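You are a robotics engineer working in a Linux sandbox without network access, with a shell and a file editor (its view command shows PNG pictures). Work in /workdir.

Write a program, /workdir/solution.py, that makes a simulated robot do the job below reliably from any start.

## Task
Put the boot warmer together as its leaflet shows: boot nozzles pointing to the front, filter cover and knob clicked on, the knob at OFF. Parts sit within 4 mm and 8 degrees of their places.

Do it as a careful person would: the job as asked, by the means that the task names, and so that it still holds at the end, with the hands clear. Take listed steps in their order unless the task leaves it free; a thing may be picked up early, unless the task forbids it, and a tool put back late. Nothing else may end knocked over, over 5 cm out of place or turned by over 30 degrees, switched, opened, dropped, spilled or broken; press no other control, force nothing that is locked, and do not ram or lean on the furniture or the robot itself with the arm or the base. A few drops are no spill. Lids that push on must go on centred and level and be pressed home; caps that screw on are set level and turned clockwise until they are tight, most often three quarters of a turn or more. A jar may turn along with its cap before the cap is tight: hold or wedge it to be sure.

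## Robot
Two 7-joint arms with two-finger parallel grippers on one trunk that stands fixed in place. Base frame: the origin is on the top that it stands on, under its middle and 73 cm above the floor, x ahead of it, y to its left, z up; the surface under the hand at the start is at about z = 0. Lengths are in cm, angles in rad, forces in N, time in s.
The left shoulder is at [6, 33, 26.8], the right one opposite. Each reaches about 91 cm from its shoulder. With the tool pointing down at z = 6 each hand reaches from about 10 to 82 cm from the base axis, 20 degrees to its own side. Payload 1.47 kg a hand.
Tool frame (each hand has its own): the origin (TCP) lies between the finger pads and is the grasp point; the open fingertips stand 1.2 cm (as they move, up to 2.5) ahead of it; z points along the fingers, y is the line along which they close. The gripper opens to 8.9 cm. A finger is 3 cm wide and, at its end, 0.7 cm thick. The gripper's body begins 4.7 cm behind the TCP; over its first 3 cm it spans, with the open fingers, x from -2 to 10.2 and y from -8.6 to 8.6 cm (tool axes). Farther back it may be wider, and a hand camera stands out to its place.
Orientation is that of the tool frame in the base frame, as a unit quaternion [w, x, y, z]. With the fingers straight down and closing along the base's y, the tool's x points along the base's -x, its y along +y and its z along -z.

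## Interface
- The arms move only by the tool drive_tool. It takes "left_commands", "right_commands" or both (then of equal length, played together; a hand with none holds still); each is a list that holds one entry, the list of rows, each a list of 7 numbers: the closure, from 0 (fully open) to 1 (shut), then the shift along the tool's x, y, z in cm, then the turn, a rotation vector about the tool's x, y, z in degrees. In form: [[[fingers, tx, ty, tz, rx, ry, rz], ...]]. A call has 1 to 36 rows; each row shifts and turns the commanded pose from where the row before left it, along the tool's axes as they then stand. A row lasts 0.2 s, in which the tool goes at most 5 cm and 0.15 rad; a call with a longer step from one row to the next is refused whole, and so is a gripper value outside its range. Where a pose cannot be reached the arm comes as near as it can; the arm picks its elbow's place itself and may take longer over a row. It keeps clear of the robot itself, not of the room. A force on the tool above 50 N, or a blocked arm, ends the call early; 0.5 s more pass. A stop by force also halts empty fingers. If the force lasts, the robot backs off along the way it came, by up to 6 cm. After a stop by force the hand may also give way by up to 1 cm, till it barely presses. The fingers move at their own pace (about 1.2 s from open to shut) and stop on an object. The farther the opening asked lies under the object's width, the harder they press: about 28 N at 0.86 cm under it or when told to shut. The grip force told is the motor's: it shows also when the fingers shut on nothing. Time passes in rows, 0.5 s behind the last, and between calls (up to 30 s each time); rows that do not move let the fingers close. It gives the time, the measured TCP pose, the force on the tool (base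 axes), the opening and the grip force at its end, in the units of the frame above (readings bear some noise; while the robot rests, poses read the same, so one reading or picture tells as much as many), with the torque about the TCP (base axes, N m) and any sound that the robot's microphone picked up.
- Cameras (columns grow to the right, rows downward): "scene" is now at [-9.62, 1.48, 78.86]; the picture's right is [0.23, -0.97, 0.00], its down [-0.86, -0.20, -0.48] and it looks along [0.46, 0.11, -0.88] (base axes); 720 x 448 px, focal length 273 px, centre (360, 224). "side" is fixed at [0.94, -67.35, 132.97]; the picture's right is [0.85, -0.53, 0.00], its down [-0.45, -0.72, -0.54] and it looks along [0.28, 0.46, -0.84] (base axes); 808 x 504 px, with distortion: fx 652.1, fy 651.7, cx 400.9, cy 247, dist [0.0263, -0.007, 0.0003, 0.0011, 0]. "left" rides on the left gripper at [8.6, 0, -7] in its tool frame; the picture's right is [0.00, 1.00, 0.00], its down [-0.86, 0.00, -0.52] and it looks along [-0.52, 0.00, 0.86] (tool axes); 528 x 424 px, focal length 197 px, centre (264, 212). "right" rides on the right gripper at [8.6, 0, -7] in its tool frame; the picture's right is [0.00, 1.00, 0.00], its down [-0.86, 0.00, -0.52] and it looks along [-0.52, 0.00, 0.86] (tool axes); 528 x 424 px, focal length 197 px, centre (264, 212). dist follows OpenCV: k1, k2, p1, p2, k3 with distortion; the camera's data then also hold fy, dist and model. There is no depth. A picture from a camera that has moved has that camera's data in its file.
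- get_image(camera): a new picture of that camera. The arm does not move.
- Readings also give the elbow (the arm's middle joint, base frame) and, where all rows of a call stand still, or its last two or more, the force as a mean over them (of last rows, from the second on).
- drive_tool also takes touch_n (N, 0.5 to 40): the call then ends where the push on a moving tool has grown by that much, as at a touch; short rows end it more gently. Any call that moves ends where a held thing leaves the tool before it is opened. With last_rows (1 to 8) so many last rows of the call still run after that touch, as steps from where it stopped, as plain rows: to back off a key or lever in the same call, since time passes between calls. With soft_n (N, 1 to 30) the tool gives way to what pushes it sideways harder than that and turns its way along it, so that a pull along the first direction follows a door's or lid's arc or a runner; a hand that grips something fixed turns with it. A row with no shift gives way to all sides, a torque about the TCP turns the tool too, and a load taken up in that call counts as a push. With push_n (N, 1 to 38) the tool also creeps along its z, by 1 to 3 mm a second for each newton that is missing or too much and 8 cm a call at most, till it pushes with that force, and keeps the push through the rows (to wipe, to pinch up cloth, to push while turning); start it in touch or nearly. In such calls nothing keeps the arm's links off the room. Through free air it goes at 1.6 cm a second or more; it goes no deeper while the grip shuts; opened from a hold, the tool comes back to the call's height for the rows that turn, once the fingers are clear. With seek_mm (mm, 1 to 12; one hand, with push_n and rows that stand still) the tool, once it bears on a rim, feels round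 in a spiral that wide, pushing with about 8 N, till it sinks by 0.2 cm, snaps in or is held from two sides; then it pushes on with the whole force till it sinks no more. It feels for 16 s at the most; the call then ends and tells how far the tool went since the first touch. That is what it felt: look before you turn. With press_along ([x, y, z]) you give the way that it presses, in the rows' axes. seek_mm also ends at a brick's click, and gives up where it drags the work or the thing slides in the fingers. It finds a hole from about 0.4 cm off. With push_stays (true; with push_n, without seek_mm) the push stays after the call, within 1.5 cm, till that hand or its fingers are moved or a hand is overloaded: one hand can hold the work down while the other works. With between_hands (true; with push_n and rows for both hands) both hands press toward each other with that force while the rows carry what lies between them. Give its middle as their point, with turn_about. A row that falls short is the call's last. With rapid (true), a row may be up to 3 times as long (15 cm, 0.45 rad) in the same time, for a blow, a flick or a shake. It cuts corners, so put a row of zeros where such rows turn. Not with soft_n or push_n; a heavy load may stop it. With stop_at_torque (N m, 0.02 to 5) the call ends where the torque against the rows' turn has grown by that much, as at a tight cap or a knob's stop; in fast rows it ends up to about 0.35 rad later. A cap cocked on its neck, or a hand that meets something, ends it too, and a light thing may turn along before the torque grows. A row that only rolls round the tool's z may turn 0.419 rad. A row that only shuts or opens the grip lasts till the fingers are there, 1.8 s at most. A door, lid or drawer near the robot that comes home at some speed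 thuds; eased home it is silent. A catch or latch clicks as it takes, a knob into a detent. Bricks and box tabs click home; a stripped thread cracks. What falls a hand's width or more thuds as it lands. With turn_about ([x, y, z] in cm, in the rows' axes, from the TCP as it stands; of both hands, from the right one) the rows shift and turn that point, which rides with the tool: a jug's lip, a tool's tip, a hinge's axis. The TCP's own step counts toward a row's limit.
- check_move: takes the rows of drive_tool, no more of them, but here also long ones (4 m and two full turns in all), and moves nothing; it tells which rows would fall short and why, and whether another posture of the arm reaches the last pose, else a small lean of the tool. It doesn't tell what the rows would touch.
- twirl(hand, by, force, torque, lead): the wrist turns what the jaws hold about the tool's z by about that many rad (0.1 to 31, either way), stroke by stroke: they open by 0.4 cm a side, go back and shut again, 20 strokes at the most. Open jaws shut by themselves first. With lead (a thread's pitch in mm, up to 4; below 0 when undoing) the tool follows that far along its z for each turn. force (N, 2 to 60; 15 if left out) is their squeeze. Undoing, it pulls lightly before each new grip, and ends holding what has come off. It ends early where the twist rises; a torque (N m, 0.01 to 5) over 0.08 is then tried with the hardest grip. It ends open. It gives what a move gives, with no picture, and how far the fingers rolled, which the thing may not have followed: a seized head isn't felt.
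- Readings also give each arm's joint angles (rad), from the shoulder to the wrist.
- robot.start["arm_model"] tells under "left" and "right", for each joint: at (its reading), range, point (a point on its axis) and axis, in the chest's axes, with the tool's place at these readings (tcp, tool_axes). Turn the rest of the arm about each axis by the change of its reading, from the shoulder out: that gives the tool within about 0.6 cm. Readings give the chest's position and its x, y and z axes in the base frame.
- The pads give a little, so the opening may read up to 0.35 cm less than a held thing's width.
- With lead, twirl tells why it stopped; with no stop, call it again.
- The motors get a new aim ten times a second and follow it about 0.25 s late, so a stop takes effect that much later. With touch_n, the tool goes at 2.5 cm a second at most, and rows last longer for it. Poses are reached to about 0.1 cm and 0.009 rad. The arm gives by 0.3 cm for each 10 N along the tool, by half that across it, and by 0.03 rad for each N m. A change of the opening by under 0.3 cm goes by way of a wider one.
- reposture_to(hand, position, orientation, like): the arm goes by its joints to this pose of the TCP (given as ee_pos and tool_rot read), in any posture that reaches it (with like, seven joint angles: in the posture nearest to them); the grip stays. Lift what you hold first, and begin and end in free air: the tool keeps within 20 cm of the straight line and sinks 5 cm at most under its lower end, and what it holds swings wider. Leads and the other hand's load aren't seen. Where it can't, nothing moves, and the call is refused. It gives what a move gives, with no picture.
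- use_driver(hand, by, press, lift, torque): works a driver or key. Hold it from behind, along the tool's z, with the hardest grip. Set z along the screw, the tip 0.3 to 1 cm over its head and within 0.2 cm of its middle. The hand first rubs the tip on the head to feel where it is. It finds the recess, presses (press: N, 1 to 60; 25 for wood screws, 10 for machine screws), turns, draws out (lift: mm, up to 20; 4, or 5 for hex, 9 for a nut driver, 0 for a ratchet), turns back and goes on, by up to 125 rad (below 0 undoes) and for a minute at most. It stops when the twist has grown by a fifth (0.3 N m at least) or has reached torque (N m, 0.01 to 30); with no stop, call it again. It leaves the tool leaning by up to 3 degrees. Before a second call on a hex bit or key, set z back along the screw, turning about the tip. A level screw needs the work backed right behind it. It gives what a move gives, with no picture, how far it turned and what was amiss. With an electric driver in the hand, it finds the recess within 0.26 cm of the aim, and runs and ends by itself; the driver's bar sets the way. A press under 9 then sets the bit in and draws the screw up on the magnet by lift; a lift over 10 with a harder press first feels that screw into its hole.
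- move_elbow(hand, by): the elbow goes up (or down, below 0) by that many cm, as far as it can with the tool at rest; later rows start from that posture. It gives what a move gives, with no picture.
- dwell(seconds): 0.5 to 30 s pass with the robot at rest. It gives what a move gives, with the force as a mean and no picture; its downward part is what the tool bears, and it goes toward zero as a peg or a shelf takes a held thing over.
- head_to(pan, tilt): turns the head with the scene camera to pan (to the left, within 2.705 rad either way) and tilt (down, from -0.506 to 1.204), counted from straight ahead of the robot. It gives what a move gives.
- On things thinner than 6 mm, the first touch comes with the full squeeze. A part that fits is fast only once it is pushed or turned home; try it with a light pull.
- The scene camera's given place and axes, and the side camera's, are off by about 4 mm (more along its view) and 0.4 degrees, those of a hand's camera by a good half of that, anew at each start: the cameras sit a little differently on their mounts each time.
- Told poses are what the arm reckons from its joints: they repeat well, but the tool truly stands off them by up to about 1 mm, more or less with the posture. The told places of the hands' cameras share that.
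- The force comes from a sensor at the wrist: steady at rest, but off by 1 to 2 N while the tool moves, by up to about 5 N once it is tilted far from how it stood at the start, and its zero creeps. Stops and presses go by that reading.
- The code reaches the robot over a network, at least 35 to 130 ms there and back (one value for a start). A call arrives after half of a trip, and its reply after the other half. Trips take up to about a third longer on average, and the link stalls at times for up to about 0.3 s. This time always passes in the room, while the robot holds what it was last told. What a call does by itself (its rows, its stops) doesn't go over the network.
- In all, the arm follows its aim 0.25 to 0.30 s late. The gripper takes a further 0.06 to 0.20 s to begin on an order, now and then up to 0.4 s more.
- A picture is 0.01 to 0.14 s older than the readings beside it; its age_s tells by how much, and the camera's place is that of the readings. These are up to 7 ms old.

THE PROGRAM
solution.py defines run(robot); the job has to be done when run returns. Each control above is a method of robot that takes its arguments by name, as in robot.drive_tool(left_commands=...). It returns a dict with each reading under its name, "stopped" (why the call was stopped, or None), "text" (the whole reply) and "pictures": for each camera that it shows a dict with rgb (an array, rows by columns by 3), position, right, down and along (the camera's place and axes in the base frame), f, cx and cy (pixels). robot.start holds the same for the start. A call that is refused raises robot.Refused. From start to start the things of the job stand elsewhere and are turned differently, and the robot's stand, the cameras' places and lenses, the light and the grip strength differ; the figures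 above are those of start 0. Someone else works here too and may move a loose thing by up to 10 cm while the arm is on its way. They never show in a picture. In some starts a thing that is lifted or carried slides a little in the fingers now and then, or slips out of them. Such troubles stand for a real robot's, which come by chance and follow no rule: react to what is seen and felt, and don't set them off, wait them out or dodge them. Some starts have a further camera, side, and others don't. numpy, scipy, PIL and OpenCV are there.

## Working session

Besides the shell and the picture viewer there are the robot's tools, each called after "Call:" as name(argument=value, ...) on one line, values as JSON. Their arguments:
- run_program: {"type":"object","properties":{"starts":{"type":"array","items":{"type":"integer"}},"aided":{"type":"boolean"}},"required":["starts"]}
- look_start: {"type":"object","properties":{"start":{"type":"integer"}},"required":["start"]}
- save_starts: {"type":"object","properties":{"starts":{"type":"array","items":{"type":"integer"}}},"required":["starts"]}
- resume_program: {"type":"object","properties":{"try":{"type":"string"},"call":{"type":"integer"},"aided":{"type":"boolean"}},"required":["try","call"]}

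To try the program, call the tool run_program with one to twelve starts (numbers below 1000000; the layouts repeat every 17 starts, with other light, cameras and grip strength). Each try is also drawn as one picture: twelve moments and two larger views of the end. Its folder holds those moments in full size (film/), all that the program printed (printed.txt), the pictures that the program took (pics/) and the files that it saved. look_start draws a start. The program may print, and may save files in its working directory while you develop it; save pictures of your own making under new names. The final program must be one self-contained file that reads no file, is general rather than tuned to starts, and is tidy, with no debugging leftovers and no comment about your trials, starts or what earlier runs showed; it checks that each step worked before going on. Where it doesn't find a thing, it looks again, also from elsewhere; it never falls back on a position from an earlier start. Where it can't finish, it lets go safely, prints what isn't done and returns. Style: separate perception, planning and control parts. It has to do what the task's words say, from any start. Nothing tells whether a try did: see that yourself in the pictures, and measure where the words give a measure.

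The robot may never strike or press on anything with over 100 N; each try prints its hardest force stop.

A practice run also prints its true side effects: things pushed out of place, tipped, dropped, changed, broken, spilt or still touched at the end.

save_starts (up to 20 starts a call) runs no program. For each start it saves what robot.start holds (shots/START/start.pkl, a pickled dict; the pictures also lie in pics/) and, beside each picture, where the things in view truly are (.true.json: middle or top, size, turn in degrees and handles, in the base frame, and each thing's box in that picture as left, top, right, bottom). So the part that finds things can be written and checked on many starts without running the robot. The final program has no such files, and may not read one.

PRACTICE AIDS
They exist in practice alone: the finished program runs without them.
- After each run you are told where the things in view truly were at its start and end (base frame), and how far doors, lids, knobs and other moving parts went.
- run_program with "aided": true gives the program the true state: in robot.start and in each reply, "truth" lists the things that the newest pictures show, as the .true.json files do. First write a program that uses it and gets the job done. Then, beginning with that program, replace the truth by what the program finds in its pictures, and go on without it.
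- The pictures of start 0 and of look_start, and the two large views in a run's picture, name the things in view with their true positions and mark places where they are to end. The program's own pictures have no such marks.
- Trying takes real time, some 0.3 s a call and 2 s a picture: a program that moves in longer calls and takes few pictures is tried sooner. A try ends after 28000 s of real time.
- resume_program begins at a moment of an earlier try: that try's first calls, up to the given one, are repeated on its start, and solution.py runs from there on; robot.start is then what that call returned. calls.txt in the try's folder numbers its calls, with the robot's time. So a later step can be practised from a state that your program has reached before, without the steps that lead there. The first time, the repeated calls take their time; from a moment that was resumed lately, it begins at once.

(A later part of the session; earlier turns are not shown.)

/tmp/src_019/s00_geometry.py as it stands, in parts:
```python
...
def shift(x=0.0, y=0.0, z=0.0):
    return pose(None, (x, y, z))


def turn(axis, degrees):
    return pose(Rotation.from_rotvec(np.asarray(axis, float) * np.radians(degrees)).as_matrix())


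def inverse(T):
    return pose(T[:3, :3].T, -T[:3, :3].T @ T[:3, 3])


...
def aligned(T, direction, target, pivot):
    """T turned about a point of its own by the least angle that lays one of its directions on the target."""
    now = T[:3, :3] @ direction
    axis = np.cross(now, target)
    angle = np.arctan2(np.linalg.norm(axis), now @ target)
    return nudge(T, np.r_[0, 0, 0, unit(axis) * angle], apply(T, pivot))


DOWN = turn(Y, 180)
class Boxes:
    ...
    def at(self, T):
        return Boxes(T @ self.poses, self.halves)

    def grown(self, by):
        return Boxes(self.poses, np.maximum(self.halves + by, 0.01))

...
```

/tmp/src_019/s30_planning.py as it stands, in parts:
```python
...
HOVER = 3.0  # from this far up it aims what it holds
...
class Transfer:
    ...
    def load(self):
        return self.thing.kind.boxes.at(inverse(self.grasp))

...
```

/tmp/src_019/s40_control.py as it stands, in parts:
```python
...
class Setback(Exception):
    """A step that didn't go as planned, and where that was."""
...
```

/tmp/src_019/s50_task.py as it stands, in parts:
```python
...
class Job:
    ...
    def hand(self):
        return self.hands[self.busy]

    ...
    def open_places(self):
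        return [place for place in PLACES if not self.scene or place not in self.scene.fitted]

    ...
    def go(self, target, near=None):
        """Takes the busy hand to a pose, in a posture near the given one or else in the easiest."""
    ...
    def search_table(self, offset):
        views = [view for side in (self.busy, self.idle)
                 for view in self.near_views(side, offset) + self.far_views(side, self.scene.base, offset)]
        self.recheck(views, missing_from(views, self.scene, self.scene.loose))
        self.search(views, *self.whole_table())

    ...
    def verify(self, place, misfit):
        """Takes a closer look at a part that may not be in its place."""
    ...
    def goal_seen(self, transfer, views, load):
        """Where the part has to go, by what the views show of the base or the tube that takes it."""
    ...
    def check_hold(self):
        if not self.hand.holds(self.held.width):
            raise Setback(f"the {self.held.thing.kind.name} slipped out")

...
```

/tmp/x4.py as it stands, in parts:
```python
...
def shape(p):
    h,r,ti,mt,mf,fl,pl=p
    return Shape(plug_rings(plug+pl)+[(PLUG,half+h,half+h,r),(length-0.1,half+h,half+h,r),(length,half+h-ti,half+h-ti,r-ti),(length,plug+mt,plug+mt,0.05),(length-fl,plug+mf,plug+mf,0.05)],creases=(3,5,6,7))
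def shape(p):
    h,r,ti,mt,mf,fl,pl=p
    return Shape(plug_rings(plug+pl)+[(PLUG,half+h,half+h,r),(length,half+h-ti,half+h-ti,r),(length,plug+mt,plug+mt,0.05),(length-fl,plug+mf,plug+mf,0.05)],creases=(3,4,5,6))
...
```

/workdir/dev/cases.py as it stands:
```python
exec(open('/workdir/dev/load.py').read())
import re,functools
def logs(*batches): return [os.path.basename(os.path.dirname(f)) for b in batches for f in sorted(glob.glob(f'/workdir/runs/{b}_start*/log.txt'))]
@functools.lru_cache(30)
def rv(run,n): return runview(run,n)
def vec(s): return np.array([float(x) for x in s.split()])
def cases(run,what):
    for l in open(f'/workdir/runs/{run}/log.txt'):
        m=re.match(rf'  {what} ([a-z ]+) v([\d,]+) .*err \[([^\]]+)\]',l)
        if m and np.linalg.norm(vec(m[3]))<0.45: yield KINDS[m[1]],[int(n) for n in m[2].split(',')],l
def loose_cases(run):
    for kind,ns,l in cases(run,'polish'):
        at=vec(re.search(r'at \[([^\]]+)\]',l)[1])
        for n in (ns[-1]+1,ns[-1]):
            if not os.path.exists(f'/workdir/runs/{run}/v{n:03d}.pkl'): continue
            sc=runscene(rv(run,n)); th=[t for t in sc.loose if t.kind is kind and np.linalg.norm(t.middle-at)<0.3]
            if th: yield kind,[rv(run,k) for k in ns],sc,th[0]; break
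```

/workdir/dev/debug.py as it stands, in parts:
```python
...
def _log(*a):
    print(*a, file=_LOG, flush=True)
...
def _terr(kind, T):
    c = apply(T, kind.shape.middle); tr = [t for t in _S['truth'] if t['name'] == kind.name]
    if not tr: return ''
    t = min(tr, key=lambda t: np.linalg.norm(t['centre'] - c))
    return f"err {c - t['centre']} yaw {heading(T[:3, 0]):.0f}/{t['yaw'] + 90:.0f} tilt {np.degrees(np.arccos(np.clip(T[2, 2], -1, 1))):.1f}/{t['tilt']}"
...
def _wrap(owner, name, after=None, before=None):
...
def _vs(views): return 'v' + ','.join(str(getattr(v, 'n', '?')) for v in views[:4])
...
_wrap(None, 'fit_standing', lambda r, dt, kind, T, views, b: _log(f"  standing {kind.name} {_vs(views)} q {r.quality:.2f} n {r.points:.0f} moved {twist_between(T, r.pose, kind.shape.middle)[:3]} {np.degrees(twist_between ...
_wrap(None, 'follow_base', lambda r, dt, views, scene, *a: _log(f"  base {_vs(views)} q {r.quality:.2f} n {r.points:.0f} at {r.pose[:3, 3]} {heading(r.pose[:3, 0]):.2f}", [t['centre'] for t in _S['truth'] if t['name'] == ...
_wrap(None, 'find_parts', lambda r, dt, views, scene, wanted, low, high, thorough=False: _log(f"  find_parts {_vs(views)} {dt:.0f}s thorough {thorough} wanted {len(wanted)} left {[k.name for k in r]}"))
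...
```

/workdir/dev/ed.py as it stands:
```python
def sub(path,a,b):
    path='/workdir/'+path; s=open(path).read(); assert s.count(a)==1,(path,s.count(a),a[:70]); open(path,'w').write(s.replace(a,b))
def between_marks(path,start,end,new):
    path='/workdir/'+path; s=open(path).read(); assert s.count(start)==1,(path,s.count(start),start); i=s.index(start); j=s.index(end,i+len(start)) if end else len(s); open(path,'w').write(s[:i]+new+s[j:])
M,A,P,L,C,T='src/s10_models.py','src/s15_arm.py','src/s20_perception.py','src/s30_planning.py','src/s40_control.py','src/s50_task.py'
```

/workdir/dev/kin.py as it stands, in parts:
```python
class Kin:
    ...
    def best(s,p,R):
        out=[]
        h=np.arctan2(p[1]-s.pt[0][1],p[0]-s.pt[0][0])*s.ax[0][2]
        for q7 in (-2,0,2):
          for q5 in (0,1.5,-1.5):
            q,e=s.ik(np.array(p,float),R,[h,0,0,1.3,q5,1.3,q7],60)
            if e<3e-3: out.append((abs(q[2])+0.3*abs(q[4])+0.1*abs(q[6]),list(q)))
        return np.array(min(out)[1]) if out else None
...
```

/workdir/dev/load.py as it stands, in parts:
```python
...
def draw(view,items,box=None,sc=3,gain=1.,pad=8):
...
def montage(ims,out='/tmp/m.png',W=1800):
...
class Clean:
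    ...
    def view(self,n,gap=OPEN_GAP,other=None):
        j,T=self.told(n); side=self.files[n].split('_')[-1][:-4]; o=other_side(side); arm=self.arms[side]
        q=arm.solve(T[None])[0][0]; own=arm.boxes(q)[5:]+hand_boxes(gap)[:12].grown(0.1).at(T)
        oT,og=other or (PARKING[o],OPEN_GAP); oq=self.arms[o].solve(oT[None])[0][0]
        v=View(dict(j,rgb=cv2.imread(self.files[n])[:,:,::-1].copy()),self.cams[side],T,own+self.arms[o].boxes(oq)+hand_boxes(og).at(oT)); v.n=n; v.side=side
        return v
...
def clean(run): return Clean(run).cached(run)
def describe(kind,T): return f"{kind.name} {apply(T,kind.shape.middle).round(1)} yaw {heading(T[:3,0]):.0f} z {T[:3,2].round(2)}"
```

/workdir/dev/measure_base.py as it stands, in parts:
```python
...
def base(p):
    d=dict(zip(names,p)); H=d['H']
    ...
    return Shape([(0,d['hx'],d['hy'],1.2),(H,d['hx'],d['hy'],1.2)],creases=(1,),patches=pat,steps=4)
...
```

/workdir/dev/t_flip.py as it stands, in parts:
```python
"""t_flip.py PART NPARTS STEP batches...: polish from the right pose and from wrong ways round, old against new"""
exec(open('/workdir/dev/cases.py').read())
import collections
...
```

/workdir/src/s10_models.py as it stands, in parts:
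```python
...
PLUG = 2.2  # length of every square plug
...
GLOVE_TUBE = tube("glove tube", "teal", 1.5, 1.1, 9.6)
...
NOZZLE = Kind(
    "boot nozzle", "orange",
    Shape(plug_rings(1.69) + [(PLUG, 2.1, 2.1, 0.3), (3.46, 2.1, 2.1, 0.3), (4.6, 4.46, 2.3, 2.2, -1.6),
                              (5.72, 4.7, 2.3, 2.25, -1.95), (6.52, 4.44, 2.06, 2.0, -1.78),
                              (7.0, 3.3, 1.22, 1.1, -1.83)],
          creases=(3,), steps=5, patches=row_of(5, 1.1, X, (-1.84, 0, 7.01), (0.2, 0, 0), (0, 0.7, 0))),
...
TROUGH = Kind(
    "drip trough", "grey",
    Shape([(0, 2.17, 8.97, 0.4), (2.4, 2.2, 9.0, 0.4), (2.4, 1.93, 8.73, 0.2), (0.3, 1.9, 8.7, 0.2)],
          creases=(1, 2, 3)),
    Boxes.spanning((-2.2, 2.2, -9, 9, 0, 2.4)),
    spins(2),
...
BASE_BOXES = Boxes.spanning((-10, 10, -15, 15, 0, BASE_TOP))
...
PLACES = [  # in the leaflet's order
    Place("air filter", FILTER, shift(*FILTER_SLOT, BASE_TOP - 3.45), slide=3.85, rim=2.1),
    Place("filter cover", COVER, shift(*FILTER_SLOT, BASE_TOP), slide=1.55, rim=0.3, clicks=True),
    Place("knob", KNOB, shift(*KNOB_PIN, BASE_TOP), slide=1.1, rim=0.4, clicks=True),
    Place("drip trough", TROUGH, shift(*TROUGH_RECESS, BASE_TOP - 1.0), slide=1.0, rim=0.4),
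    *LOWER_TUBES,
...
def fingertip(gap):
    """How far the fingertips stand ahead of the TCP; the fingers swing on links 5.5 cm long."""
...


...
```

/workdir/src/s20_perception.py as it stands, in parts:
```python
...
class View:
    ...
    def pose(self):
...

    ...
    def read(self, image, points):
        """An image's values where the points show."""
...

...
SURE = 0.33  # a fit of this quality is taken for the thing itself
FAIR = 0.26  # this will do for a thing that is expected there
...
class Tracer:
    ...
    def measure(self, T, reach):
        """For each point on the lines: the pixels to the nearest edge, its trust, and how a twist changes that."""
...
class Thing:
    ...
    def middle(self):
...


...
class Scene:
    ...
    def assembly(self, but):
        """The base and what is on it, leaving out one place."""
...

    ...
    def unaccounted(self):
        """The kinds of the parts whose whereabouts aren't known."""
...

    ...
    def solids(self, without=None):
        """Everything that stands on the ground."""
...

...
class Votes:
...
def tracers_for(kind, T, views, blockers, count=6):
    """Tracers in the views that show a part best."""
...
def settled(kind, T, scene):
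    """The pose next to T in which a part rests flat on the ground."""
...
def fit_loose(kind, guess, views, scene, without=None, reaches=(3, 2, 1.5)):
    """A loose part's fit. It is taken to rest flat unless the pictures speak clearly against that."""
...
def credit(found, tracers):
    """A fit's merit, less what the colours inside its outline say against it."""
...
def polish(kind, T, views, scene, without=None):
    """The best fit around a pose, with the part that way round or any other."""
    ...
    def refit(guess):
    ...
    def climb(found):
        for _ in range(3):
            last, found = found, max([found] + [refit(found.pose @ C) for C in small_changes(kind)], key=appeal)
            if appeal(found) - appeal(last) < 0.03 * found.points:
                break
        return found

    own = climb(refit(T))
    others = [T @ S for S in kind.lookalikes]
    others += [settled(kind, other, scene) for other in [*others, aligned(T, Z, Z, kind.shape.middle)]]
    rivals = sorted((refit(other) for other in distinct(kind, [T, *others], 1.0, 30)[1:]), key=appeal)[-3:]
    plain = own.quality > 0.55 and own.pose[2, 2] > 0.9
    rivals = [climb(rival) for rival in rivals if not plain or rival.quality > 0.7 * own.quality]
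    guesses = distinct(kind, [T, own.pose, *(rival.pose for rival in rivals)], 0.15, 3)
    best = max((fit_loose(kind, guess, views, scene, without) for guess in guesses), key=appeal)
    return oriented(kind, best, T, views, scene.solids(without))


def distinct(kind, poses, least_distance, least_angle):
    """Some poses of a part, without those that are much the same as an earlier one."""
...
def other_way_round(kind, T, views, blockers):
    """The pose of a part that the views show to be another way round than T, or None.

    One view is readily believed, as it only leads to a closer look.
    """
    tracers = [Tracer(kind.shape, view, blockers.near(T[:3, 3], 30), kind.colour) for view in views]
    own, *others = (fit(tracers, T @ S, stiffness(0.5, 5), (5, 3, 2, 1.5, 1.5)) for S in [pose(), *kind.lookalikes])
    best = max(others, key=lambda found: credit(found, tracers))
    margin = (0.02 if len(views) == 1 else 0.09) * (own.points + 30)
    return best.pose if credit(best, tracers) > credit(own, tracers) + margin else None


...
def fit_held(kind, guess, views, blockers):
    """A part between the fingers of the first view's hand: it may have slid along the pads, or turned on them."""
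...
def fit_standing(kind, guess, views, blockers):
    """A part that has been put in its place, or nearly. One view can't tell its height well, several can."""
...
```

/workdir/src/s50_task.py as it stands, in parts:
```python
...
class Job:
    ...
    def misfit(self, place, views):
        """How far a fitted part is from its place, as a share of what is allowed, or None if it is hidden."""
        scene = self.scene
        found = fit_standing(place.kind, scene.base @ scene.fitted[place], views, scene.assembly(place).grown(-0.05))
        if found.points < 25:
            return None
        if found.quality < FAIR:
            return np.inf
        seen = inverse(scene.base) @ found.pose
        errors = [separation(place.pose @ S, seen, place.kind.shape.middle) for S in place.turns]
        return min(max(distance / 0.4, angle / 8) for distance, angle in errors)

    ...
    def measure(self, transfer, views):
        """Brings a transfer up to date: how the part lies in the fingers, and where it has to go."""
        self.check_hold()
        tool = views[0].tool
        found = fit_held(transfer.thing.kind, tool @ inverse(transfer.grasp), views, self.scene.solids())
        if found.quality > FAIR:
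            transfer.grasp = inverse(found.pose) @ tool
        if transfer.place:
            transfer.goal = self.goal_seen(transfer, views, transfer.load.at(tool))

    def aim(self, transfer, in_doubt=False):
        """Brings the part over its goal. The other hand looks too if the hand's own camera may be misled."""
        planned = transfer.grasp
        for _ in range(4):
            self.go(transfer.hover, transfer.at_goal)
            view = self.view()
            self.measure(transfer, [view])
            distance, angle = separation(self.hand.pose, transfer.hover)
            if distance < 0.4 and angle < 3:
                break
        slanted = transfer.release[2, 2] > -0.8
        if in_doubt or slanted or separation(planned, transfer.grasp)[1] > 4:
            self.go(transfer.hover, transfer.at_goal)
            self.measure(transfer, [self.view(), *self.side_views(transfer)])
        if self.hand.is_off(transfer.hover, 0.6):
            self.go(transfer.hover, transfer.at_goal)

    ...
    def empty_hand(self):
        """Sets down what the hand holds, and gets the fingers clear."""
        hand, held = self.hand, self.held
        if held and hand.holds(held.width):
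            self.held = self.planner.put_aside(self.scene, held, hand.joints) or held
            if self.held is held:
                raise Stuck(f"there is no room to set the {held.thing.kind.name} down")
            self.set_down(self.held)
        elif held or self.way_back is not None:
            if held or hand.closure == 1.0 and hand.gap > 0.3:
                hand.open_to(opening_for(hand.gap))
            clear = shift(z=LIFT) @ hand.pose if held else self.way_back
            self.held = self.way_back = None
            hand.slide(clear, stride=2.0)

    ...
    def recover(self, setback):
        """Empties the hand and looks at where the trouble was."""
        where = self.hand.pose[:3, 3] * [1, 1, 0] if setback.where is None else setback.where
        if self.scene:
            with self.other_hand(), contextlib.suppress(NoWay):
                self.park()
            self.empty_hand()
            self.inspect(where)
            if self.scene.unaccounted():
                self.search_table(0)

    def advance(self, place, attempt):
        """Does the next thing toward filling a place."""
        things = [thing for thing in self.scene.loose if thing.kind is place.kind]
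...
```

```bash
cd /workdir; cat > /tmp/t6.py <<'E'
exec(open('/workdir/dev/cases.py').read())
run='018_start62'
for kind,V,sc,th in loose_cases(run):
    if V[0].n!=30 or kind is not TROUGH: continue
    tr=tracers_for(kind,th.pose,V,sc.solids(th).grown(-0.1),4); ims=[]
    def rep(n,f): 
        print(n,describe(kind,f.pose),f'q {f.quality:.2f} n {f.points} m {f.merit:.0f} credit {credit(f,tr):.0f}')
        for t in tr: ims.append(draw(t.view,[(kind.shape,f.pose,t.blockers)],sc=2,pad=12))
    rep('true',fit_loose(kind,th.pose,V,sc,th))
    for S in kind.lookalikes:
        w=fit_loose(kind,settled(kind,th.pose@S,sc),V,sc,th); c=polish(kind,w.pose,V,sc,th); print('  from',describe(kind,w.pose)); rep('->',c)
    g=shift(18.8,-41.2,1.9)@turn(Z,-34)@turn(Y,170)@shift(z=-1.2)
    for g in (g,shift(18.8,-41.2,1.9)@turn(Z,-34)@turn(Y,190)@shift(z=-1.2),shift(18.8,-41.2,1.9)@turn(Z,146)@turn(Y,190)@shift(z=-1.2)):
        w=fit_loose(kind,g,V,sc,th); rep('ud',w); c=polish(kind,w.pose,V,sc,th); print('   ->',describe(kind,c.pose))
    montage(ims[:3]+ims[-9:])
E
OMP_NUM_THREADS=1 python /tmp/t6.py
```

```text
true drip trough [ 18.9 -41.    2.1] yaw 146 z [-0.14  0.01  0.99] q 0.66 n 865.0 m 309 credit 265
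  from drip trough [ 18.9 -41.1   2.2] yaw 147 z [-0.84  0.54  0.01]
-> drip trough [ 18.9 -41.1   2.1] yaw 146 z [-0.14  0.    0.99] q 0.64 n 867.0 m 295 credit 256
  from drip trough [ 18.9 -41.    1.2] yaw -33 z [ 0. -0. -1.]
-> drip trough [ 18.9 -41.1   2.1] yaw 146 z [-0.14  0.    0.99] q 0.65 n 867.0 m 304 credit 263
  from drip trough [ 18.9 -41.1   2.2] yaw 148 z [ 0.83 -0.55  0.01]
-> drip trough [ 18.9 -41.1   2.1] yaw 146 z [-0.14  0.    0.99] q 0.65 n 867.0 m 302 credit 261
ud drip trough [ 18.7 -41.2   1.9] yaw 146 z [ 0.16 -0.03 -0.99] q 0.62 n 303.0 m 92 credit 58
   -> drip trough [ 18.9 -41.1   2.1] yaw -34 z [-0.14  0.    0.99]
ud drip trough [ 18.8 -41.1   1.2] yaw 147 z [ 0.  0. -1.] q 0.51 n 307.0 m 68 credit 15
   -> drip trough [ 18.9 -41.1   2.1] yaw -34 z [-0.14  0.    0.99]
ud drip trough [ 18.7 -41.2   1.9] yaw -34 z [ 0.16 -0.03 -0.99] q 0.62 n 303.0 m 92 credit 58
   -> drip trough [ 18.9 -41.1   2.1] yaw 146 z [-0.14  0.    0.99]
```

View /tmp/m.png

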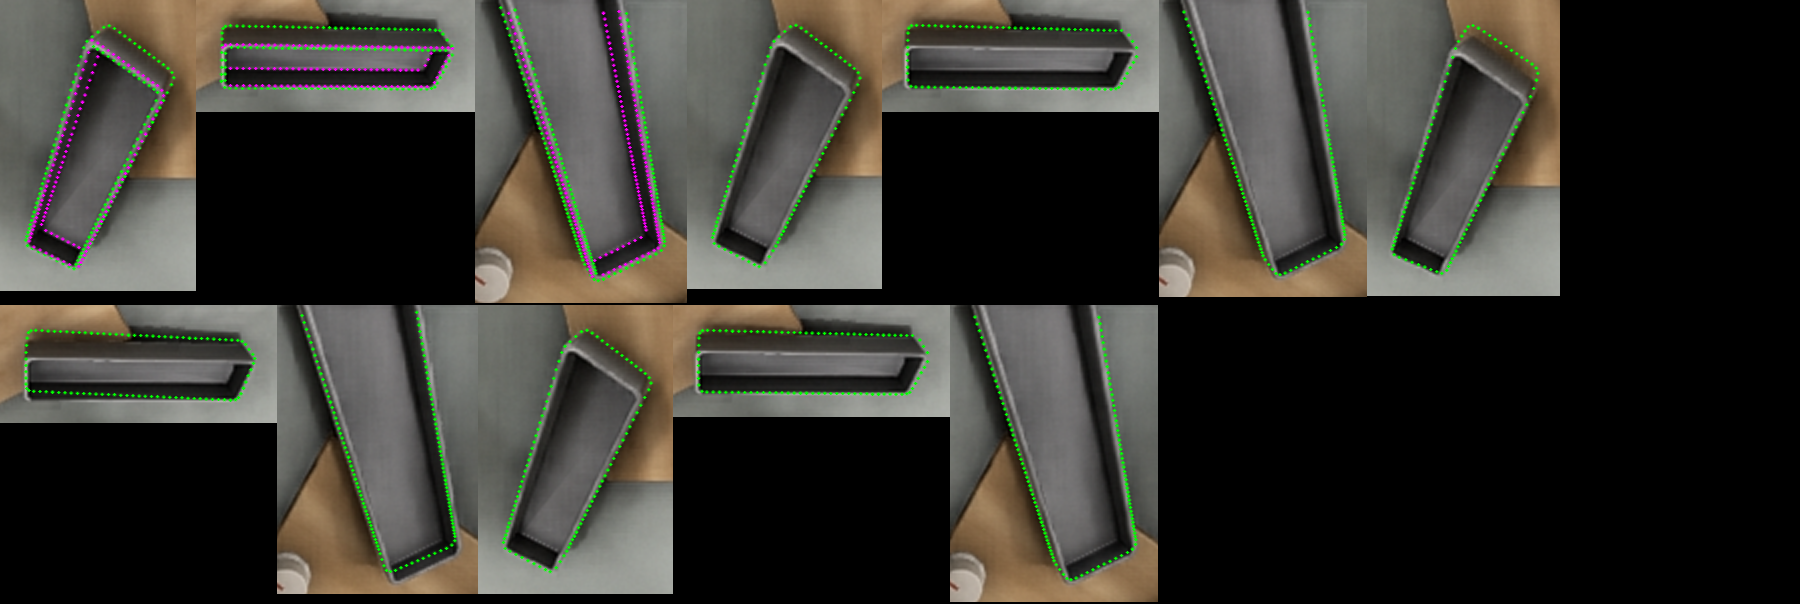

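```bash
cd /workdir; cat > /tmp/e.py <<'E'
exec(open('/workdir/dev/ed.py').read())
sub(P,'''    others = [T @ S for S in kind.lookalikes]
    others += [settled(kind, other, scene) for other in [*others, aligned(T, Z, Z, kind.shape.middle)]]
    rivals = sorted((refit(other) for other in distinct(kind, [T, *others], 1.0, 30)[1:]), key=appeal)[-3:]
''','''    others = [own.pose @ S for S in kind.lookalikes]
    others += [settled(kind, other, scene) for other in [*others, aligned(own.pose, Z, Z, kind.shape.middle)]]
    rivals = sorted((refit(other) for other in distinct(kind, [own.pose, *others], 1.0, 30)[1:]), key=appeal)[-3:]
''')
E
python /tmp/e.py
cat > /tmp/t7.py <<'E'
exec(open('/workdir/dev/load.py').read())
def about(c,R): return shift(*c)@R@shift(*-np.array(c))
c=clean('019_start170'); sc=c.scene
th=[t for t in sc.loose if t.kind is NOZZLE and t.middle[1]>0][0]
S=[c.view(n) for n in list(c.files)[:20]]
for name,V in (('survey',S),('281',[c.view(281,gap=6.6)]),('281,283',[c.view(281,gap=6.6),c.view(283,gap=6.6)])):
    f=polish(NOZZLE,th.pose,V,sc,th); print(name,describe(NOZZLE,f.pose),round(f.quality,2))
v=c.view(291,gap=4.6); g=v.tool@inverse(shift(-0.5,0,4.7+fingertip(4.6)-0.6)@DOWN)
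for g in (g, v.tool@inverse(shift(-0.5,0,4.7+fingertip(4.6)-0.6)@turn(Z,180)@DOWN)):
    f=fit_held(NOZZLE,g,[v],BASE_BOXES.at(sc.base)); o=other_way_round(NOZZLE,f.pose,[v],BASE_BOXES.at(sc.base)); print('held',describe(NOZZLE,f.pose),round(f.quality,2),o is not None and describe(NOZZLE,o))
c=clean('019_start186'); sc=c.scene
th=[t for t in sc.loose if t.kind is TROUGH][0]
for name,V in (('survey',[c.view(n) for n in list(c.files)[:20]]),('insp',[c.view(n) for n in (135,137,139)]),('pick1',[c.view(143,gap=4.4)]),('pick',[c.view(n,gap=4.4) for n in (143,145)])):
    f=polish(TROUGH,th.pose,V,sc,th); print(name,describe(TROUGH,f.pose),round(f.quality,2))
E
OMP_NUM_THREADS=1 python /tmp/t7.py; python dev/pics.py 019_start171 354 356 359 366 368 378 384 sc=1 gain=1.2
```

```text
survey boot nozzle [37.9 41.   4.7] yaw 0 z [ 0. -0.  1.] 0.66
281 boot nozzle [38.  41.   4.7] yaw 0 z [-0. -0.  1.] 0.72
281,283 boot nozzle [38.  41.   4.7] yaw 0 z [-0. -0.  1.] 0.74
held boot nozzle [39.1 -3.2 32.1] yaw 0 z [-0.  0.  1.] 0.7 boot nozzle [39.3 -3.2 32. ] yaw -180 z [-0.01  0.    1.  ]
held boot nozzle [42.  -3.2 31.2] yaw -178 z [-0.17 -0.01  0.99] 0.4 False
survey drip trough [ 17.9 -37.3   1.2] yaw 177 z [-0.  0. -1.] 0.48
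insp drip trough [ 17.9 -37.1   1.2] yaw -3 z [-0. -0.  1.] 0.55
pick1 drip trough [ 17.8 -36.9   1.2] yaw 177 z [-0. -0. -1.] 0.55
pick drip trough [ 17.9 -37.1   1.2] yaw -3 z [-0.  0.  1.] 0.64
```

View /tmp/m.png

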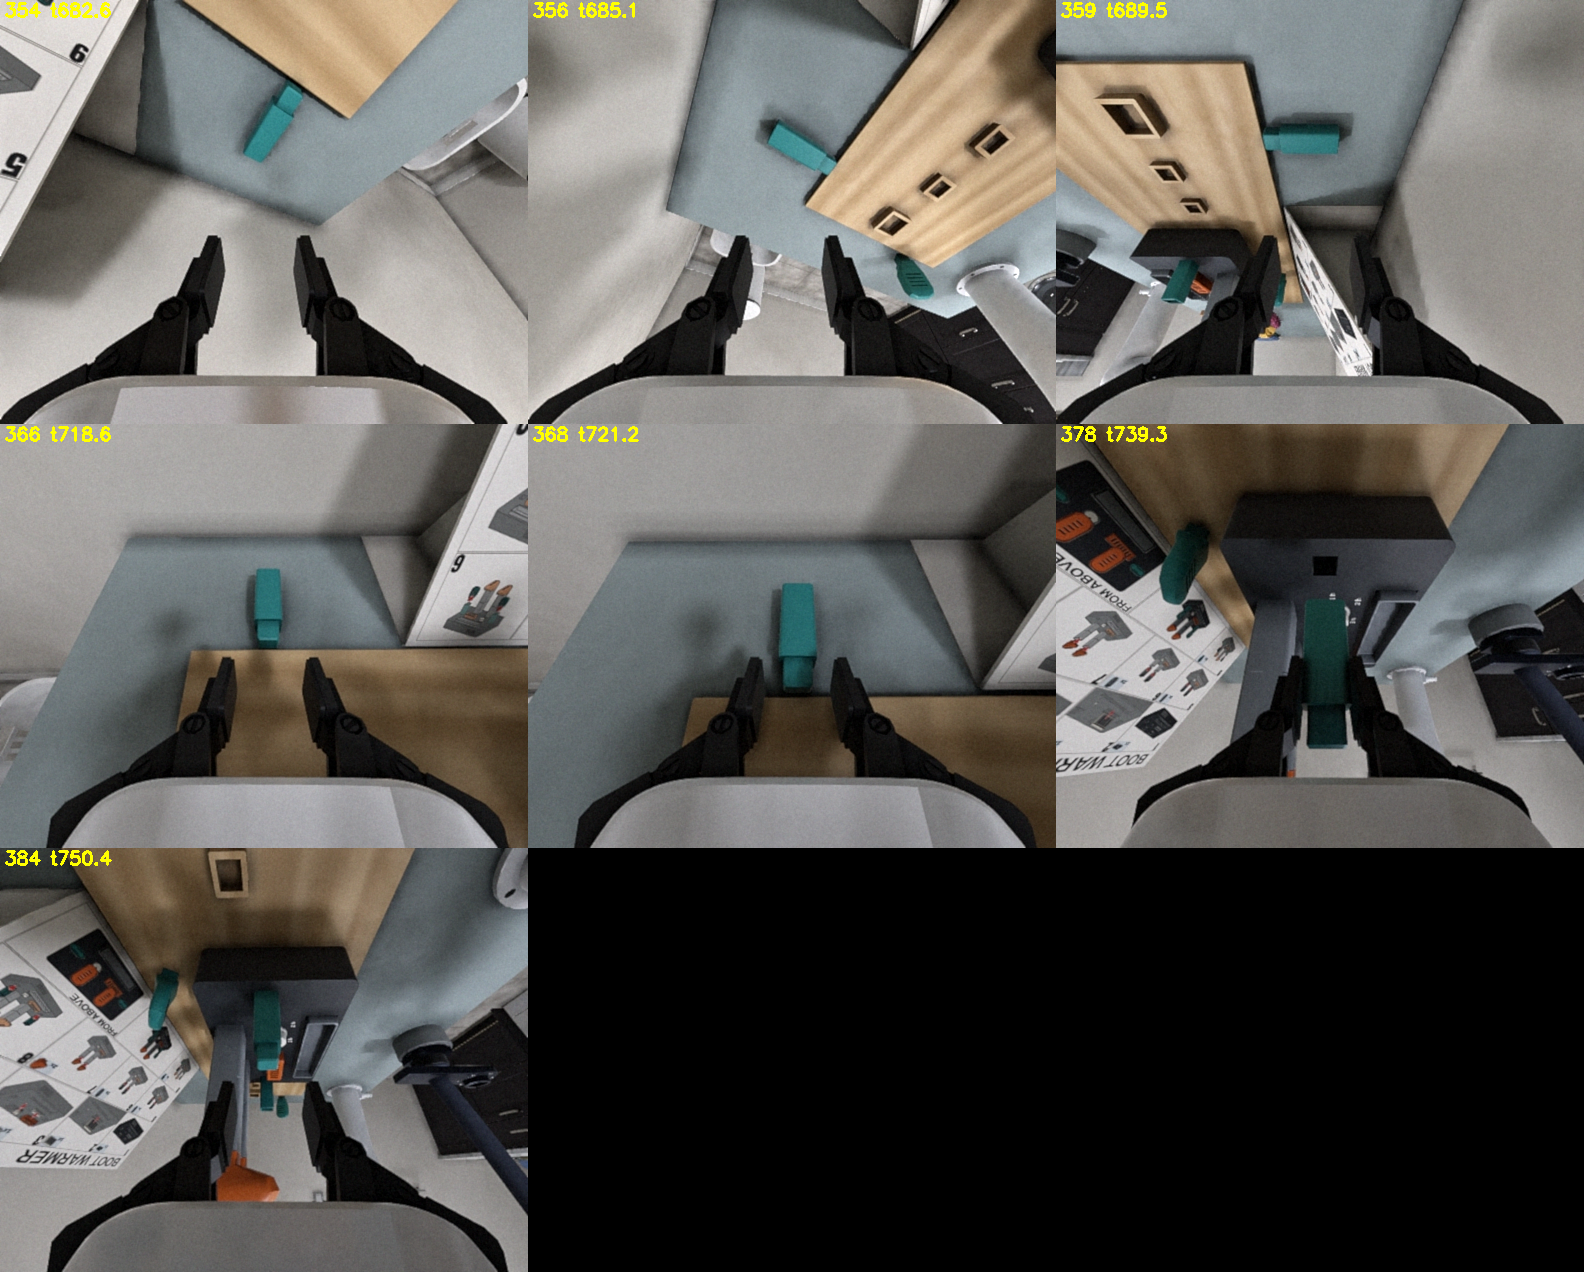

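```bash
cd /workdir; cat > /tmp/e.py <<'E'
exec(open('/workdir/dev/ed.py').read())
between_marks(P,'    own = climb(refit(T))','    best = max((fit_loose(kind, guess, views, scene, without)','''    def rivals_of(own):
        others = [own.pose @ S for S in kind.lookalikes]
        others += [settled(kind, other, scene) for other in [*others, aligned(own.pose, Z, Z, kind.shape.middle)]]
        rivals = sorted(map(refit, distinct(kind, [own.pose, *others], 1.0, 30)[1:]), key=appeal)[-3:]
        plain = own.quality > 0.55 and own.pose[2, 2] > 0.9
        return [climb(rival) for rival in rivals if not plain or rival.quality > 0.7 * own.quality]

    fits = [climb(refit(T))]
    fits += rivals_of(fits[0])
    if max(fits, key=appeal) is not fits[0]:
        fits += rivals_of(max(fits, key=appeal))
    guesses = distinct(kind, [T] + [found.pose for found in sorted(fits, key=appeal)[::-1][:3]], 0.15, 3)
''')
E
python /tmp/e.py
cat >> /tmp/t7.py <<'E'
c=clean('019_start171'); sc=c.scene; sc.loose=[]
K=GLOVE_TUBE
g=shift(60,28,1.5)@turn(Y,90)@shift(z=-4.8)
V=[c.view(n,gap=5) for n in (354,356,359)]
t=polish(K,g,V,sc); print('true',describe(K,t.pose),round(t.quality,2))
for d in (-2.2,-1.1,0,1.1):
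  w=fit_loose(K,t.pose@K.lookalikes[0]@shift(z=d),V,sc); 
  for name,V2 in (('insp',V),('366',[c.view(366,gap=5)]),('pick',[c.view(n,gap=5) for n in (366,368)])):
    f=polish(K,w.pose,V2,sc); print(' ',name,round(w.quality,2),describe(K,f.pose),round(f.quality,2))
pl=NAMED['right glove tube']; sc.fitted={p:p.pose for p in PLACES[:12]}
v=c.view(378,gap=3); g=shift(z=HOVER+PLUG)@sc.base@pl.pose; B=sc.assembly(pl)
f=fit_held(K,g,[v],B); o=other_way_round(K,f.pose,[v],B); print('held',describe(K,f.pose),round(f.quality,2),o is not None and describe(K,o))
v=c.view(384,gap=5); f=fit_standing(K,sc.base@pl.pose,[v],B.grown(-0.05)); o=other_way_round(K,f.pose,[v],B.grown(-0.05)); print('standing',describe(K,f.pose),round(f.quality,2),o is not None and describe(K,o))
E
OMP_NUM_THREADS=1 python /tmp/t7.py | tail -19;  python dev/pics.py 019_start171 | tr '|' '\n' | awk '{n=$1+0; if (n>=400 && n<=500) printf "%s |", $0}'
```

```text
survey drip trough [ 17.9 -37.2   1.2] yaw -3 z [-0. -0.  1.] 0.55
insp drip trough [ 17.9 -37.1   1.2] yaw -3 z [-0. -0.  1.] 0.55
pick1 drip trough [ 17.8 -37.6   1.2] yaw -3 z [-0.  0.  1.] 0.56
pick drip trough [ 17.9 -37.1   1.2] yaw -3 z [-0.  0.  1.] 0.64
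true glove tube [59.6 27.8  1.5] yaw 166 z [ 1.   -0.01 -0.  ] 0.55
  insp 0.23 glove tube [59.6 27.8  1.5] yaw 167 z [ 1.   -0.01 -0.  ] 0.55
  366 0.23 glove tube [59.3 27.9  1.5] yaw 166 z [ 1.   -0.01 -0.  ] 0.59
  pick 0.23 glove tube [59.4 27.9  1.5] yaw 173 z [ 1.   -0.01 -0.  ] 0.66
  insp 0.3 glove tube [59.6 27.8  1.5] yaw 163 z [ 1.   -0.01 -0.  ] 0.54
  366 0.3 glove tube [59.3 27.9  1.5] yaw 165 z [ 1.   -0.01 -0.  ] 0.59
  pick 0.3 glove tube [59.4 27.9  1.5] yaw 172 z [ 1.   -0.01 -0.  ] 0.66
  insp 0.45 glove tube [59.6 27.8  1.5] yaw 163 z [ 1.   -0.01 -0.  ] 0.55
  366 0.45 glove tube [59.3 27.9  1.5] yaw -91 z [ 1.   -0.01 -0.  ] 0.59
  pick 0.45 glove tube [59.4 27.9  1.5] yaw 173 z [ 1.   -0.01 -0.  ] 0.66
  insp 0.29 glove tube [59.6 27.8  1.5] yaw 166 z [ 1.   -0.01 -0.  ] 0.55
  366 0.29 glove tube [59.3 27.9  1.5] yaw 166 z [ 1.   -0.01 -0.  ] 0.59
  pick 0.29 glove tube [59.4 27.9  1.5] yaw 172 z [ 1.   -0.01 -0.  ] 0.66
held glove tube [ 35.4 -20.5  16. ] yaw 0 z [-0.02 -0.01  1.  ] 0.44 glove tube [ 35.3 -20.2  18.1] yaw 1 z [ 0.01 -0.03 -1.  ]
standing glove tube [ 35.4 -20.2  10.8] yaw 0 z [-0.  0.  1.] 0.39 glove tube [ 35.3 -20.1  13. ] yaw 1 z [ 0.   -0.03 -1.  ]
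 405l t789 (35.5,7.1,32.6) s15  | 411r t798 (48.2,-21.8,21.3) s15  | 413r t800 (48.9,-20.5,15.2) s15  | 422r t815 (35.3,-20.9,28.0) s15  | 429r t839 (35.3,-20.9,28.1) s15  | 431r t841 (35.4,-21.0,28.0) s15  | 437l t852 (22.6,-13.0,32.4) s58  | 449r t887 (35.4,-21.0,28.0) s16  | 451r t888 (35.4,-21.0,28.0) s15  | 457l t901 (22.4,-12.9,32.4) s58  | 471r t943 (53.2,-57.9,12.4) s15  | 473r t944 (53.2,-57.8,13.0) s15  | 478r t952 (50.8,-56.5,20.7) s15  | 482r t959 (31.4,-20.3,33.9) s20  | 486r t965 (34.4,-20.7,34.2) s6  | 490r t970 (35.2,-24.1,33.8) s20  | 493r t975 (53.8,-58.1,19.5) s0  | 495r t976 (53.9,-58.1,13.9) s1  |
```

```bash
cd /workdir; cat > /tmp/e.py <<'E'
exec(open('/workdir/dev/ed.py').read())
sub(P,'''    return best.pose if credit(best, tracers) > credit(own, tracers) + margin else None
''','''    return best.pose if best.quality > SURE and credit(best, tracers) > credit(own, tracers) + margin else None
''')
sub(T,'''        scene = self.scene
        found = fit_standing(place.kind, scene.base @ scene.fitted[place], views, scene.assembly(place).grown(-0.05))
        if found.points < 25:
            return None
        if found.quality < FAIR:
            return np.inf
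''','''        scene, blockers = self.scene, self.scene.assembly(place).grown(-0.05)
        found = fit_standing(place.kind, scene.base @ scene.fitted[place], views, blockers)
        if found.points < 25:
            return None
        topped = any(other.below is place for other in scene.fitted)
        if found.quality < FAIR or not topped and other_way_round(place.kind, found.pose, views, blockers) is not None:
            return np.inf
''')
sub(T,'''        """Brings a transfer up to date: how the part lies in the fingers, and where it has to go."""
        self.check_hold()
        tool = views[0].tool
        found = fit_held(transfer.thing.kind, tool @ inverse(transfer.grasp), views, self.scene.solids())
        if found.quality > FAIR:
            transfer.grasp = inverse(found.pose) @ tool
        if transfer.place:
            transfer.goal = self.goal_seen(transfer, views, transfer.load.at(tool))
''','''        """Brings a transfer up to date: how the part lies in the fingers, and where it has to go.

        Gives whether the part may be the wrong way round.
        """
        self.check_hold()
        kind, tool, blockers = transfer.thing.kind, views[0].tool, self.scene.solids()
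        found = fit_held(kind, tool @ inverse(transfer.grasp), views, blockers)
        other = other_way_round(kind, found.pose, views, blockers)
        if other is not None and len(views) > 1:
            transfer.thing.pose, transfer.grasp = transfer.pick @ inverse(tool) @ other, inverse(other) @ tool
            raise Setback(f"the {kind.name} is the wrong way round in the fingers")
        if found.quality > FAIR:
            transfer.grasp = inverse(found.pose) @ tool
        if transfer.place:
            transfer.goal = self.goal_seen(transfer, views, transfer.load.at(tool))
        return other is not None
''')
sub(T,'''            view = self.view()
            self.measure(transfer, [view])
''','''            in_doubt |= self.measure(transfer, [self.view()])
''')
sub(T,"if held or hand.closure == 1.0 and hand.gap > 0.3:","if hand.closure == 1.0:")
sub(T,'''        """Empties the hand and looks at where the trouble was."""''','''        """Empties the hand, and looks at where the trouble was and at the tube that is to take the next part."""''')
sub(T,'''            if self.scene.unaccounted():
                self.search_table(0)
''','''            if self.scene.unaccounted():
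                self.search_table(0)
            if self.open_places and self.open_places[0].below:
                self.verify(self.open_places[0].below, None)
''')
E
python /tmp/e.py; grep -n "def opening_for" -A4 src/s30_planning.py; cat >> dev/debug.py <<'E'
E
python - <<'E'
s=open('/workdir/dev/debug.py').read()
s=s.replace("_wrap(None, 'follow_base'","_wrap(None, 'other_way_round', lambda r, dt, kind, T, views, b: r is not None and _log(f\"  OTHERWAY {kind.name} {_vs(views)} {r[:3, 2]}\", _terr(kind, r)))\n_wrap(None, 'follow_base'",1)
open('/workdir/dev/debug.py','w').write(s)
E
./build.sh; awk 'length>120{print FILENAME": "FNR}' src/*.py; sed -n '/def _options/,/def put_aside/p' src/s30_planning.py; sed -n '/def next_transfer/,$p' src/s30_planning.py
```

```text
136:def opening_for(width):
137-    return min(width + 2 * PLAY, OPEN_GAP)
138-
139-
140-def reaching_hand(width):
2694 solution.py
    def _options(self, scene, thing, goals, place):
        for width, (grasps, costs) in grasps_of(thing.kind).items():
            costs = costs + self._stance(scene, thing.pose @ grasps, width)
            usable = np.isfinite(costs)
            costs[usable] += self.cramp(scene, thing, thing.pose @ grasps[usable], width)
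            grasps, costs = (values[np.isfinite(costs).any(1)] for values in (grasps, costs))
            if not len(grasps):
                continue
            both = np.array([costs + self._stance(scene, goal @ grasps, width) for goal in goals])
            for side in self.arms:
                at_pick, effort = self._postures(scene, side, thing, thing.pose @ grasps[:, 0], width)
                totals = both.min(2) + effort
                ranks = totals.argsort(1).argsort(1)
                g, n = np.nonzero(np.isfinite(totals) & (ranks < max(400 // len(goals), 25)))
                if not len(n):
                    continue
                chosen = grasps[n, both[g, n].argmin(1)]
                at_goal, effort = self._postures(scene, side, thing, goals[g] @ chosen, width)
                totals = (totals[g, n] + effort + self.cramp(scene, thing, goals[g] @ chosen, width)
                          + 0.04 * ((at_goal - at_pick[n]) ** 2).sum(1))
                for k in np.nonzero(np.isfinite(totals))[0]:
                    yield Transfer(totals[k], side, thing, chosen[k], width, goals[g[k]], at_pick[n[k]], at_goal[k],
                                   place)

    def _rehearse(self, scene, transfer):
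        """Whether the arm can do every leg of a transfer."""
        arm, back = self.arms[transfer.side], shift(z=-STAND_OFF)
        stops = [transfer.pick @ back, shift(z=LIFT) @ transfer.pick, transfer.lifted, transfer.pick,
                 transfer.hover, transfer.release @ back]
        q, reached = arm.follow(np.array(stops), np.repeat([transfer.at_pick, transfer.at_goal], (4, 2), 0))
        empty = self._mover(scene, transfer.side, None, opening_for(transfer.width))
        laden = self._mover(scene, transfer.side, transfer.thing, transfer.width, transfer.load)
        if not reached.all() or min(empty.link_room(q).min(), empty.self_room(q).min()) < 0:
            return False
        if not transfer.drags and (laden.room(np.r_[np.linspace(q[1], q[2], 5), q[4:5]]).min() < 0.2
                                   or laden.route(q[2], q[4]) is None):
            return False
        return all(empty.route(self.parked[transfer.side], q[k]) is not None for k in (0, 5))

    def _best(self, scene, options, rank=lambda option: option.cost):
        """The best of some transfers that works. Those that are much like one that doesn't are passed over."""
        failed = []
        for option in sorted(options, key=rank):
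            postures = np.r_[option.at_pick, option.at_goal]
            if any(np.abs(postures - other).max() < 0.08 for other in failed):
                continue
            for way in (option, replace(option, backs_out=True)):
                if self._rehearse(scene, way):
                    return way
            failed.append(postures)
            if len(failed) > 40:
                break
        return None

    def _fittings(self, scene, thing, place):
        if thing.kind is KNOB and thing.pose[2, 2] < 0.7:
            return []
        return list(self._options(scene, thing, np.array([scene.base @ place.pose @ S for S in place.turns]), place))

    @staticmethod
    def free_spots(scene, thing, count=4):
        """Level spots with room around them, well apart."""
        points = apply(scene.board, ground_grid((-24, 26), (-70, 70), 2.0)).reshape(-1, 3)
        points[:, 2] = scene.height(points)
        reach = np.ptp(thing.kind.shape.vertices, axis=0).max() / 2 + 1
        rim = [points + reach * turn(Z, angle)[:3, 0] for angle in range(0, 360, 45)]
        level = np.all([(scene.height(p) == points[:, 2]) & (scene.table.distance(p * [1, 1, 0] - 4 * Z) < -0.9)
                        for p in rim], 0) & (points[:, 2] < 2)
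        room = np.minimum(scene.solids(thing).distance(points + Z), -scene.table.grown((0, 0, 50)).distance(points) + 3)
        appeal = np.minimum(room, 14) - 0.03 * np.abs(points - thing.middle).sum(1)
        appeal[~level | (room <= reach + 1)] = -np.inf
        spots = []
        while len(spots) < count and np.isfinite(appeal.max()):
            spots.append(points[appeal.argmax()])
            appeal[np.linalg.norm(points - spots[-1], axis=1) < 12] = -np.inf
        return spots

    def _set_downs(self, scene, thing, rest):
        """Transfers that leave a thing resting in a certain way on a free spot."""
        turns = [rest @ S for S in thing.kind.symmetries]
        turns = [T for k, T in enumerate(turns) if not any(T[2, :3] @ other[2, :3] > 0.95 for other in turns[:k])]
        goals = [shift(*spot) @ turn(Z, yaw) @ T for spot in self.free_spots(scene, thing)
                 for yaw in range(0, 360, 45) for T in turns]
        return list(self._options(scene, thing, np.array(goals), None)) if goals else []

    def _effort_from(self, scene, thing, T, place):
        """How hard a thing would be to fit if it lay elsewhere: at once, or after standing it up."""
        moved = Thing(thing.kind, T)
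        scene = replace(scene, loose=[moved if other is thing else other for other in scene.loose])
        direct = min((option.cost for option in self._fittings(scene, moved, place)), default=np.inf)
        return direct if direct < np.inf or T[2, 2] > 0.9 else 2 * DETOUR + 10 * np.arccos(T[2, 2])

    def _regrasp(self, scene, thing, place):
        """The best transfer that sets a thing down to be gripped anew, its cost including what follows.

        The thing is stood up or left on the same side. Only if that is of little help is it laid on another.
        """
        kind, candidates = thing.kind, []
        now = max(kind.rests, key=lambda rest: max((rest @ S)[2, :3] @ thing.pose[2, :3] for S in kind.symmetries))
        for rest in sorted(kind.rests, key=lambda rest: (rest is not now and rest[2, 2] < 0.99, -rest[2, 2])):
            upright = rest[2, 2] > 0.99
            if not upright and rest is not now and any(other.cost < 4 * DETOUR for other in candidates):
                break
            by_heading = {}
            for option in sorted(self._set_downs(scene, thing, rest), key=lambda option: option.cost):
                by_heading.setdefault(() if upright else tuple(option.goal[:2, 2].round(1)), []).append(option)
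            for best in filter(None, (self._best(scene, options[:8]) for options in by_heading.values())):
                effort = self._effort_from(scene, thing, best.goal, place)
                candidates.append(replace(best, cost=best.cost + DETOUR + effort))
        return min(candidates, key=lambda option: option.cost, default=None)

    def _clearing(self, scene, thing, place):
        """The best transfer that takes a neighbour out of a thing's way, its cost including what follows."""
        candidates = []
        for other in scene.loose:
            if other is not thing and np.linalg.norm(other.middle - thing.middle) < 14:
                cleared = replace(scene, loose=[t for t in scene.loose if t is not other])
                effort = self._effort_from(cleared, thing, thing.pose, place)
                best = effort < 2 * DETOUR and self._best(scene, self._set_downs(scene, other, other.kind.rests[0]))
                if best:
                    candidates.append(replace(best, cost=best.cost + DETOUR + effort))
        return min(candidates, key=lambda option: option.cost, default=None)

    def _slides(self, scene, thing):
        """Level, free shifts that bring a thing into more open surroundings, the best first."""
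        solids = scene.solids(thing) + scene.wall
        shifts = np.array([apply(turn(Z, angle), way * X) for way in (4, 8, 12, 16) for angle in range(0, 360, 20)])
        over = thing.middle + np.r_[[0 * X], shifts][:, None] + np.outer((0, 6, 12), Z)
        openness = np.minimum((solids + self.shoulders).distance(over.reshape(-1, 3)), 12).reshape(-1, 3).mean(1)
        gains = openness[1:] - openness[0] - 0.1 * np.linalg.norm(shifts, axis=1)
        least = thing.kind.boxes.clearance(thing.pose[None], solids, 0.9)[0] - 0.1
        skin = apply(thing.pose, thing.kind.skin[::5])
        for k in np.argsort(-gains)[:(gains > 0.5).sum()]:
            path = np.outer(np.linspace(0.1, 1, 10), shifts[k])
            swept = (skin + path[:, None]).reshape(-1, 3)
            if (thing.kind.boxes.clearance(np.array([shift(*p) @ thing.pose for p in path]), solids, 1).min() > least
                    and scene.height(swept).max() <= scene.height(skin).max()
                    and not np.ptp(scene.height(skin + shifts[k]))
                    and scene.table.distance(swept * [1, 1, 0] - 2.5 * Z).max() < -2):
                yield shifts[k]

    def _drag(self, scene, thing):
        """A transfer that slides a thing into the open, with the shut fingertips pressing on its top."""
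        eye = apply(thing.pose, thing.kind.mass_centre) + 20 * Z
        top = eye - Z * min(thing.boxes.depth(eye, -Z[None])[0], 20)
        leans = [turn(Z, azimuth) @ turn(Y, slant) @ DOWN @ turn(Z, roll) for azimuth in range(0, 360, 30)
                 for slant in (0, 15, 30, 45) for roll in range(0, 360, 90)]
        lowest_corners = [shift(*np.sign(T[2, :2].round(2)) * (1.5, 0.7), -fingertip(0)) for T in leans]
        tools = shift(*top) @ np.array(leans) @ np.array(lowest_corners)
        costs = 2 * (1 + tools[:, 2, 2]) + self.cramp(scene, thing, tools, 0)
        tools, costs = tools[np.isfinite(costs)], costs[np.isfinite(costs)]
        for offset in itertools.islice(self._slides(scene, thing), 8 * bool(len(tools))):
            moved = shift(*offset)
            totals = costs + sum(self.cramp(scene, thing, shift(*offset * k / 4) @ tools, 0) for k in range(1, 5))
            options = []
            for side in self.arms:
                at_pick, first = self._postures(scene, side, thing, tools, 0)
                at_goal, last = self._postures(scene, side, thing, moved @ tools, 0)
                sums = totals + first + last + np.where(np.abs(at_goal - at_pick).max(1) < 1, 0, np.inf)
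                options += [Transfer(sums[k], side, thing, inverse(thing.pose) @ tools[k], 0, moved @ thing.pose,
                                     at_pick[k], at_goal[k], drags=True) for k in np.nonzero(np.isfinite(sums))[0]]
            best = self._best(scene, options)
            if best:
                return best
        return None

    def put_aside(self, scene, transfer, joints):
    def next_transfer(self, scene, place, busy):
        """What to do next to fill a place: fit a part, or first make that easier. The busy hand is favoured."""
        things = [thing for thing in scene.loose if thing.kind is place.kind]
        options = [option for thing in things for option in self._fittings(scene, thing, place)]
        plans = [self._best(scene, options, lambda option: option.cost - 0.2 * (option.side == busy))]
        for detour, thing in itertools.product((self._clearing, self._regrasp), things):
            if min((plan.cost for plan in plans if plan), default=np.inf) > 2 * DETOUR:
                plans.append(detour(scene, thing, place))
        if not any(plans):
            plans = [self._drag(scene, thing) for thing in things]
        return min(filter(None, plans), key=lambda plan: plan.cost, default=None)
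```

```bash
cd /workdir; rm /tmp/flip?.pkl; export OMP_NUM_THREADS=1; nohup nice -n 19 python dev/t_flip.py 0 1 5 015 012 > /tmp/o0 2>&1 &
sleep 1; echo started
```

```text
started
```

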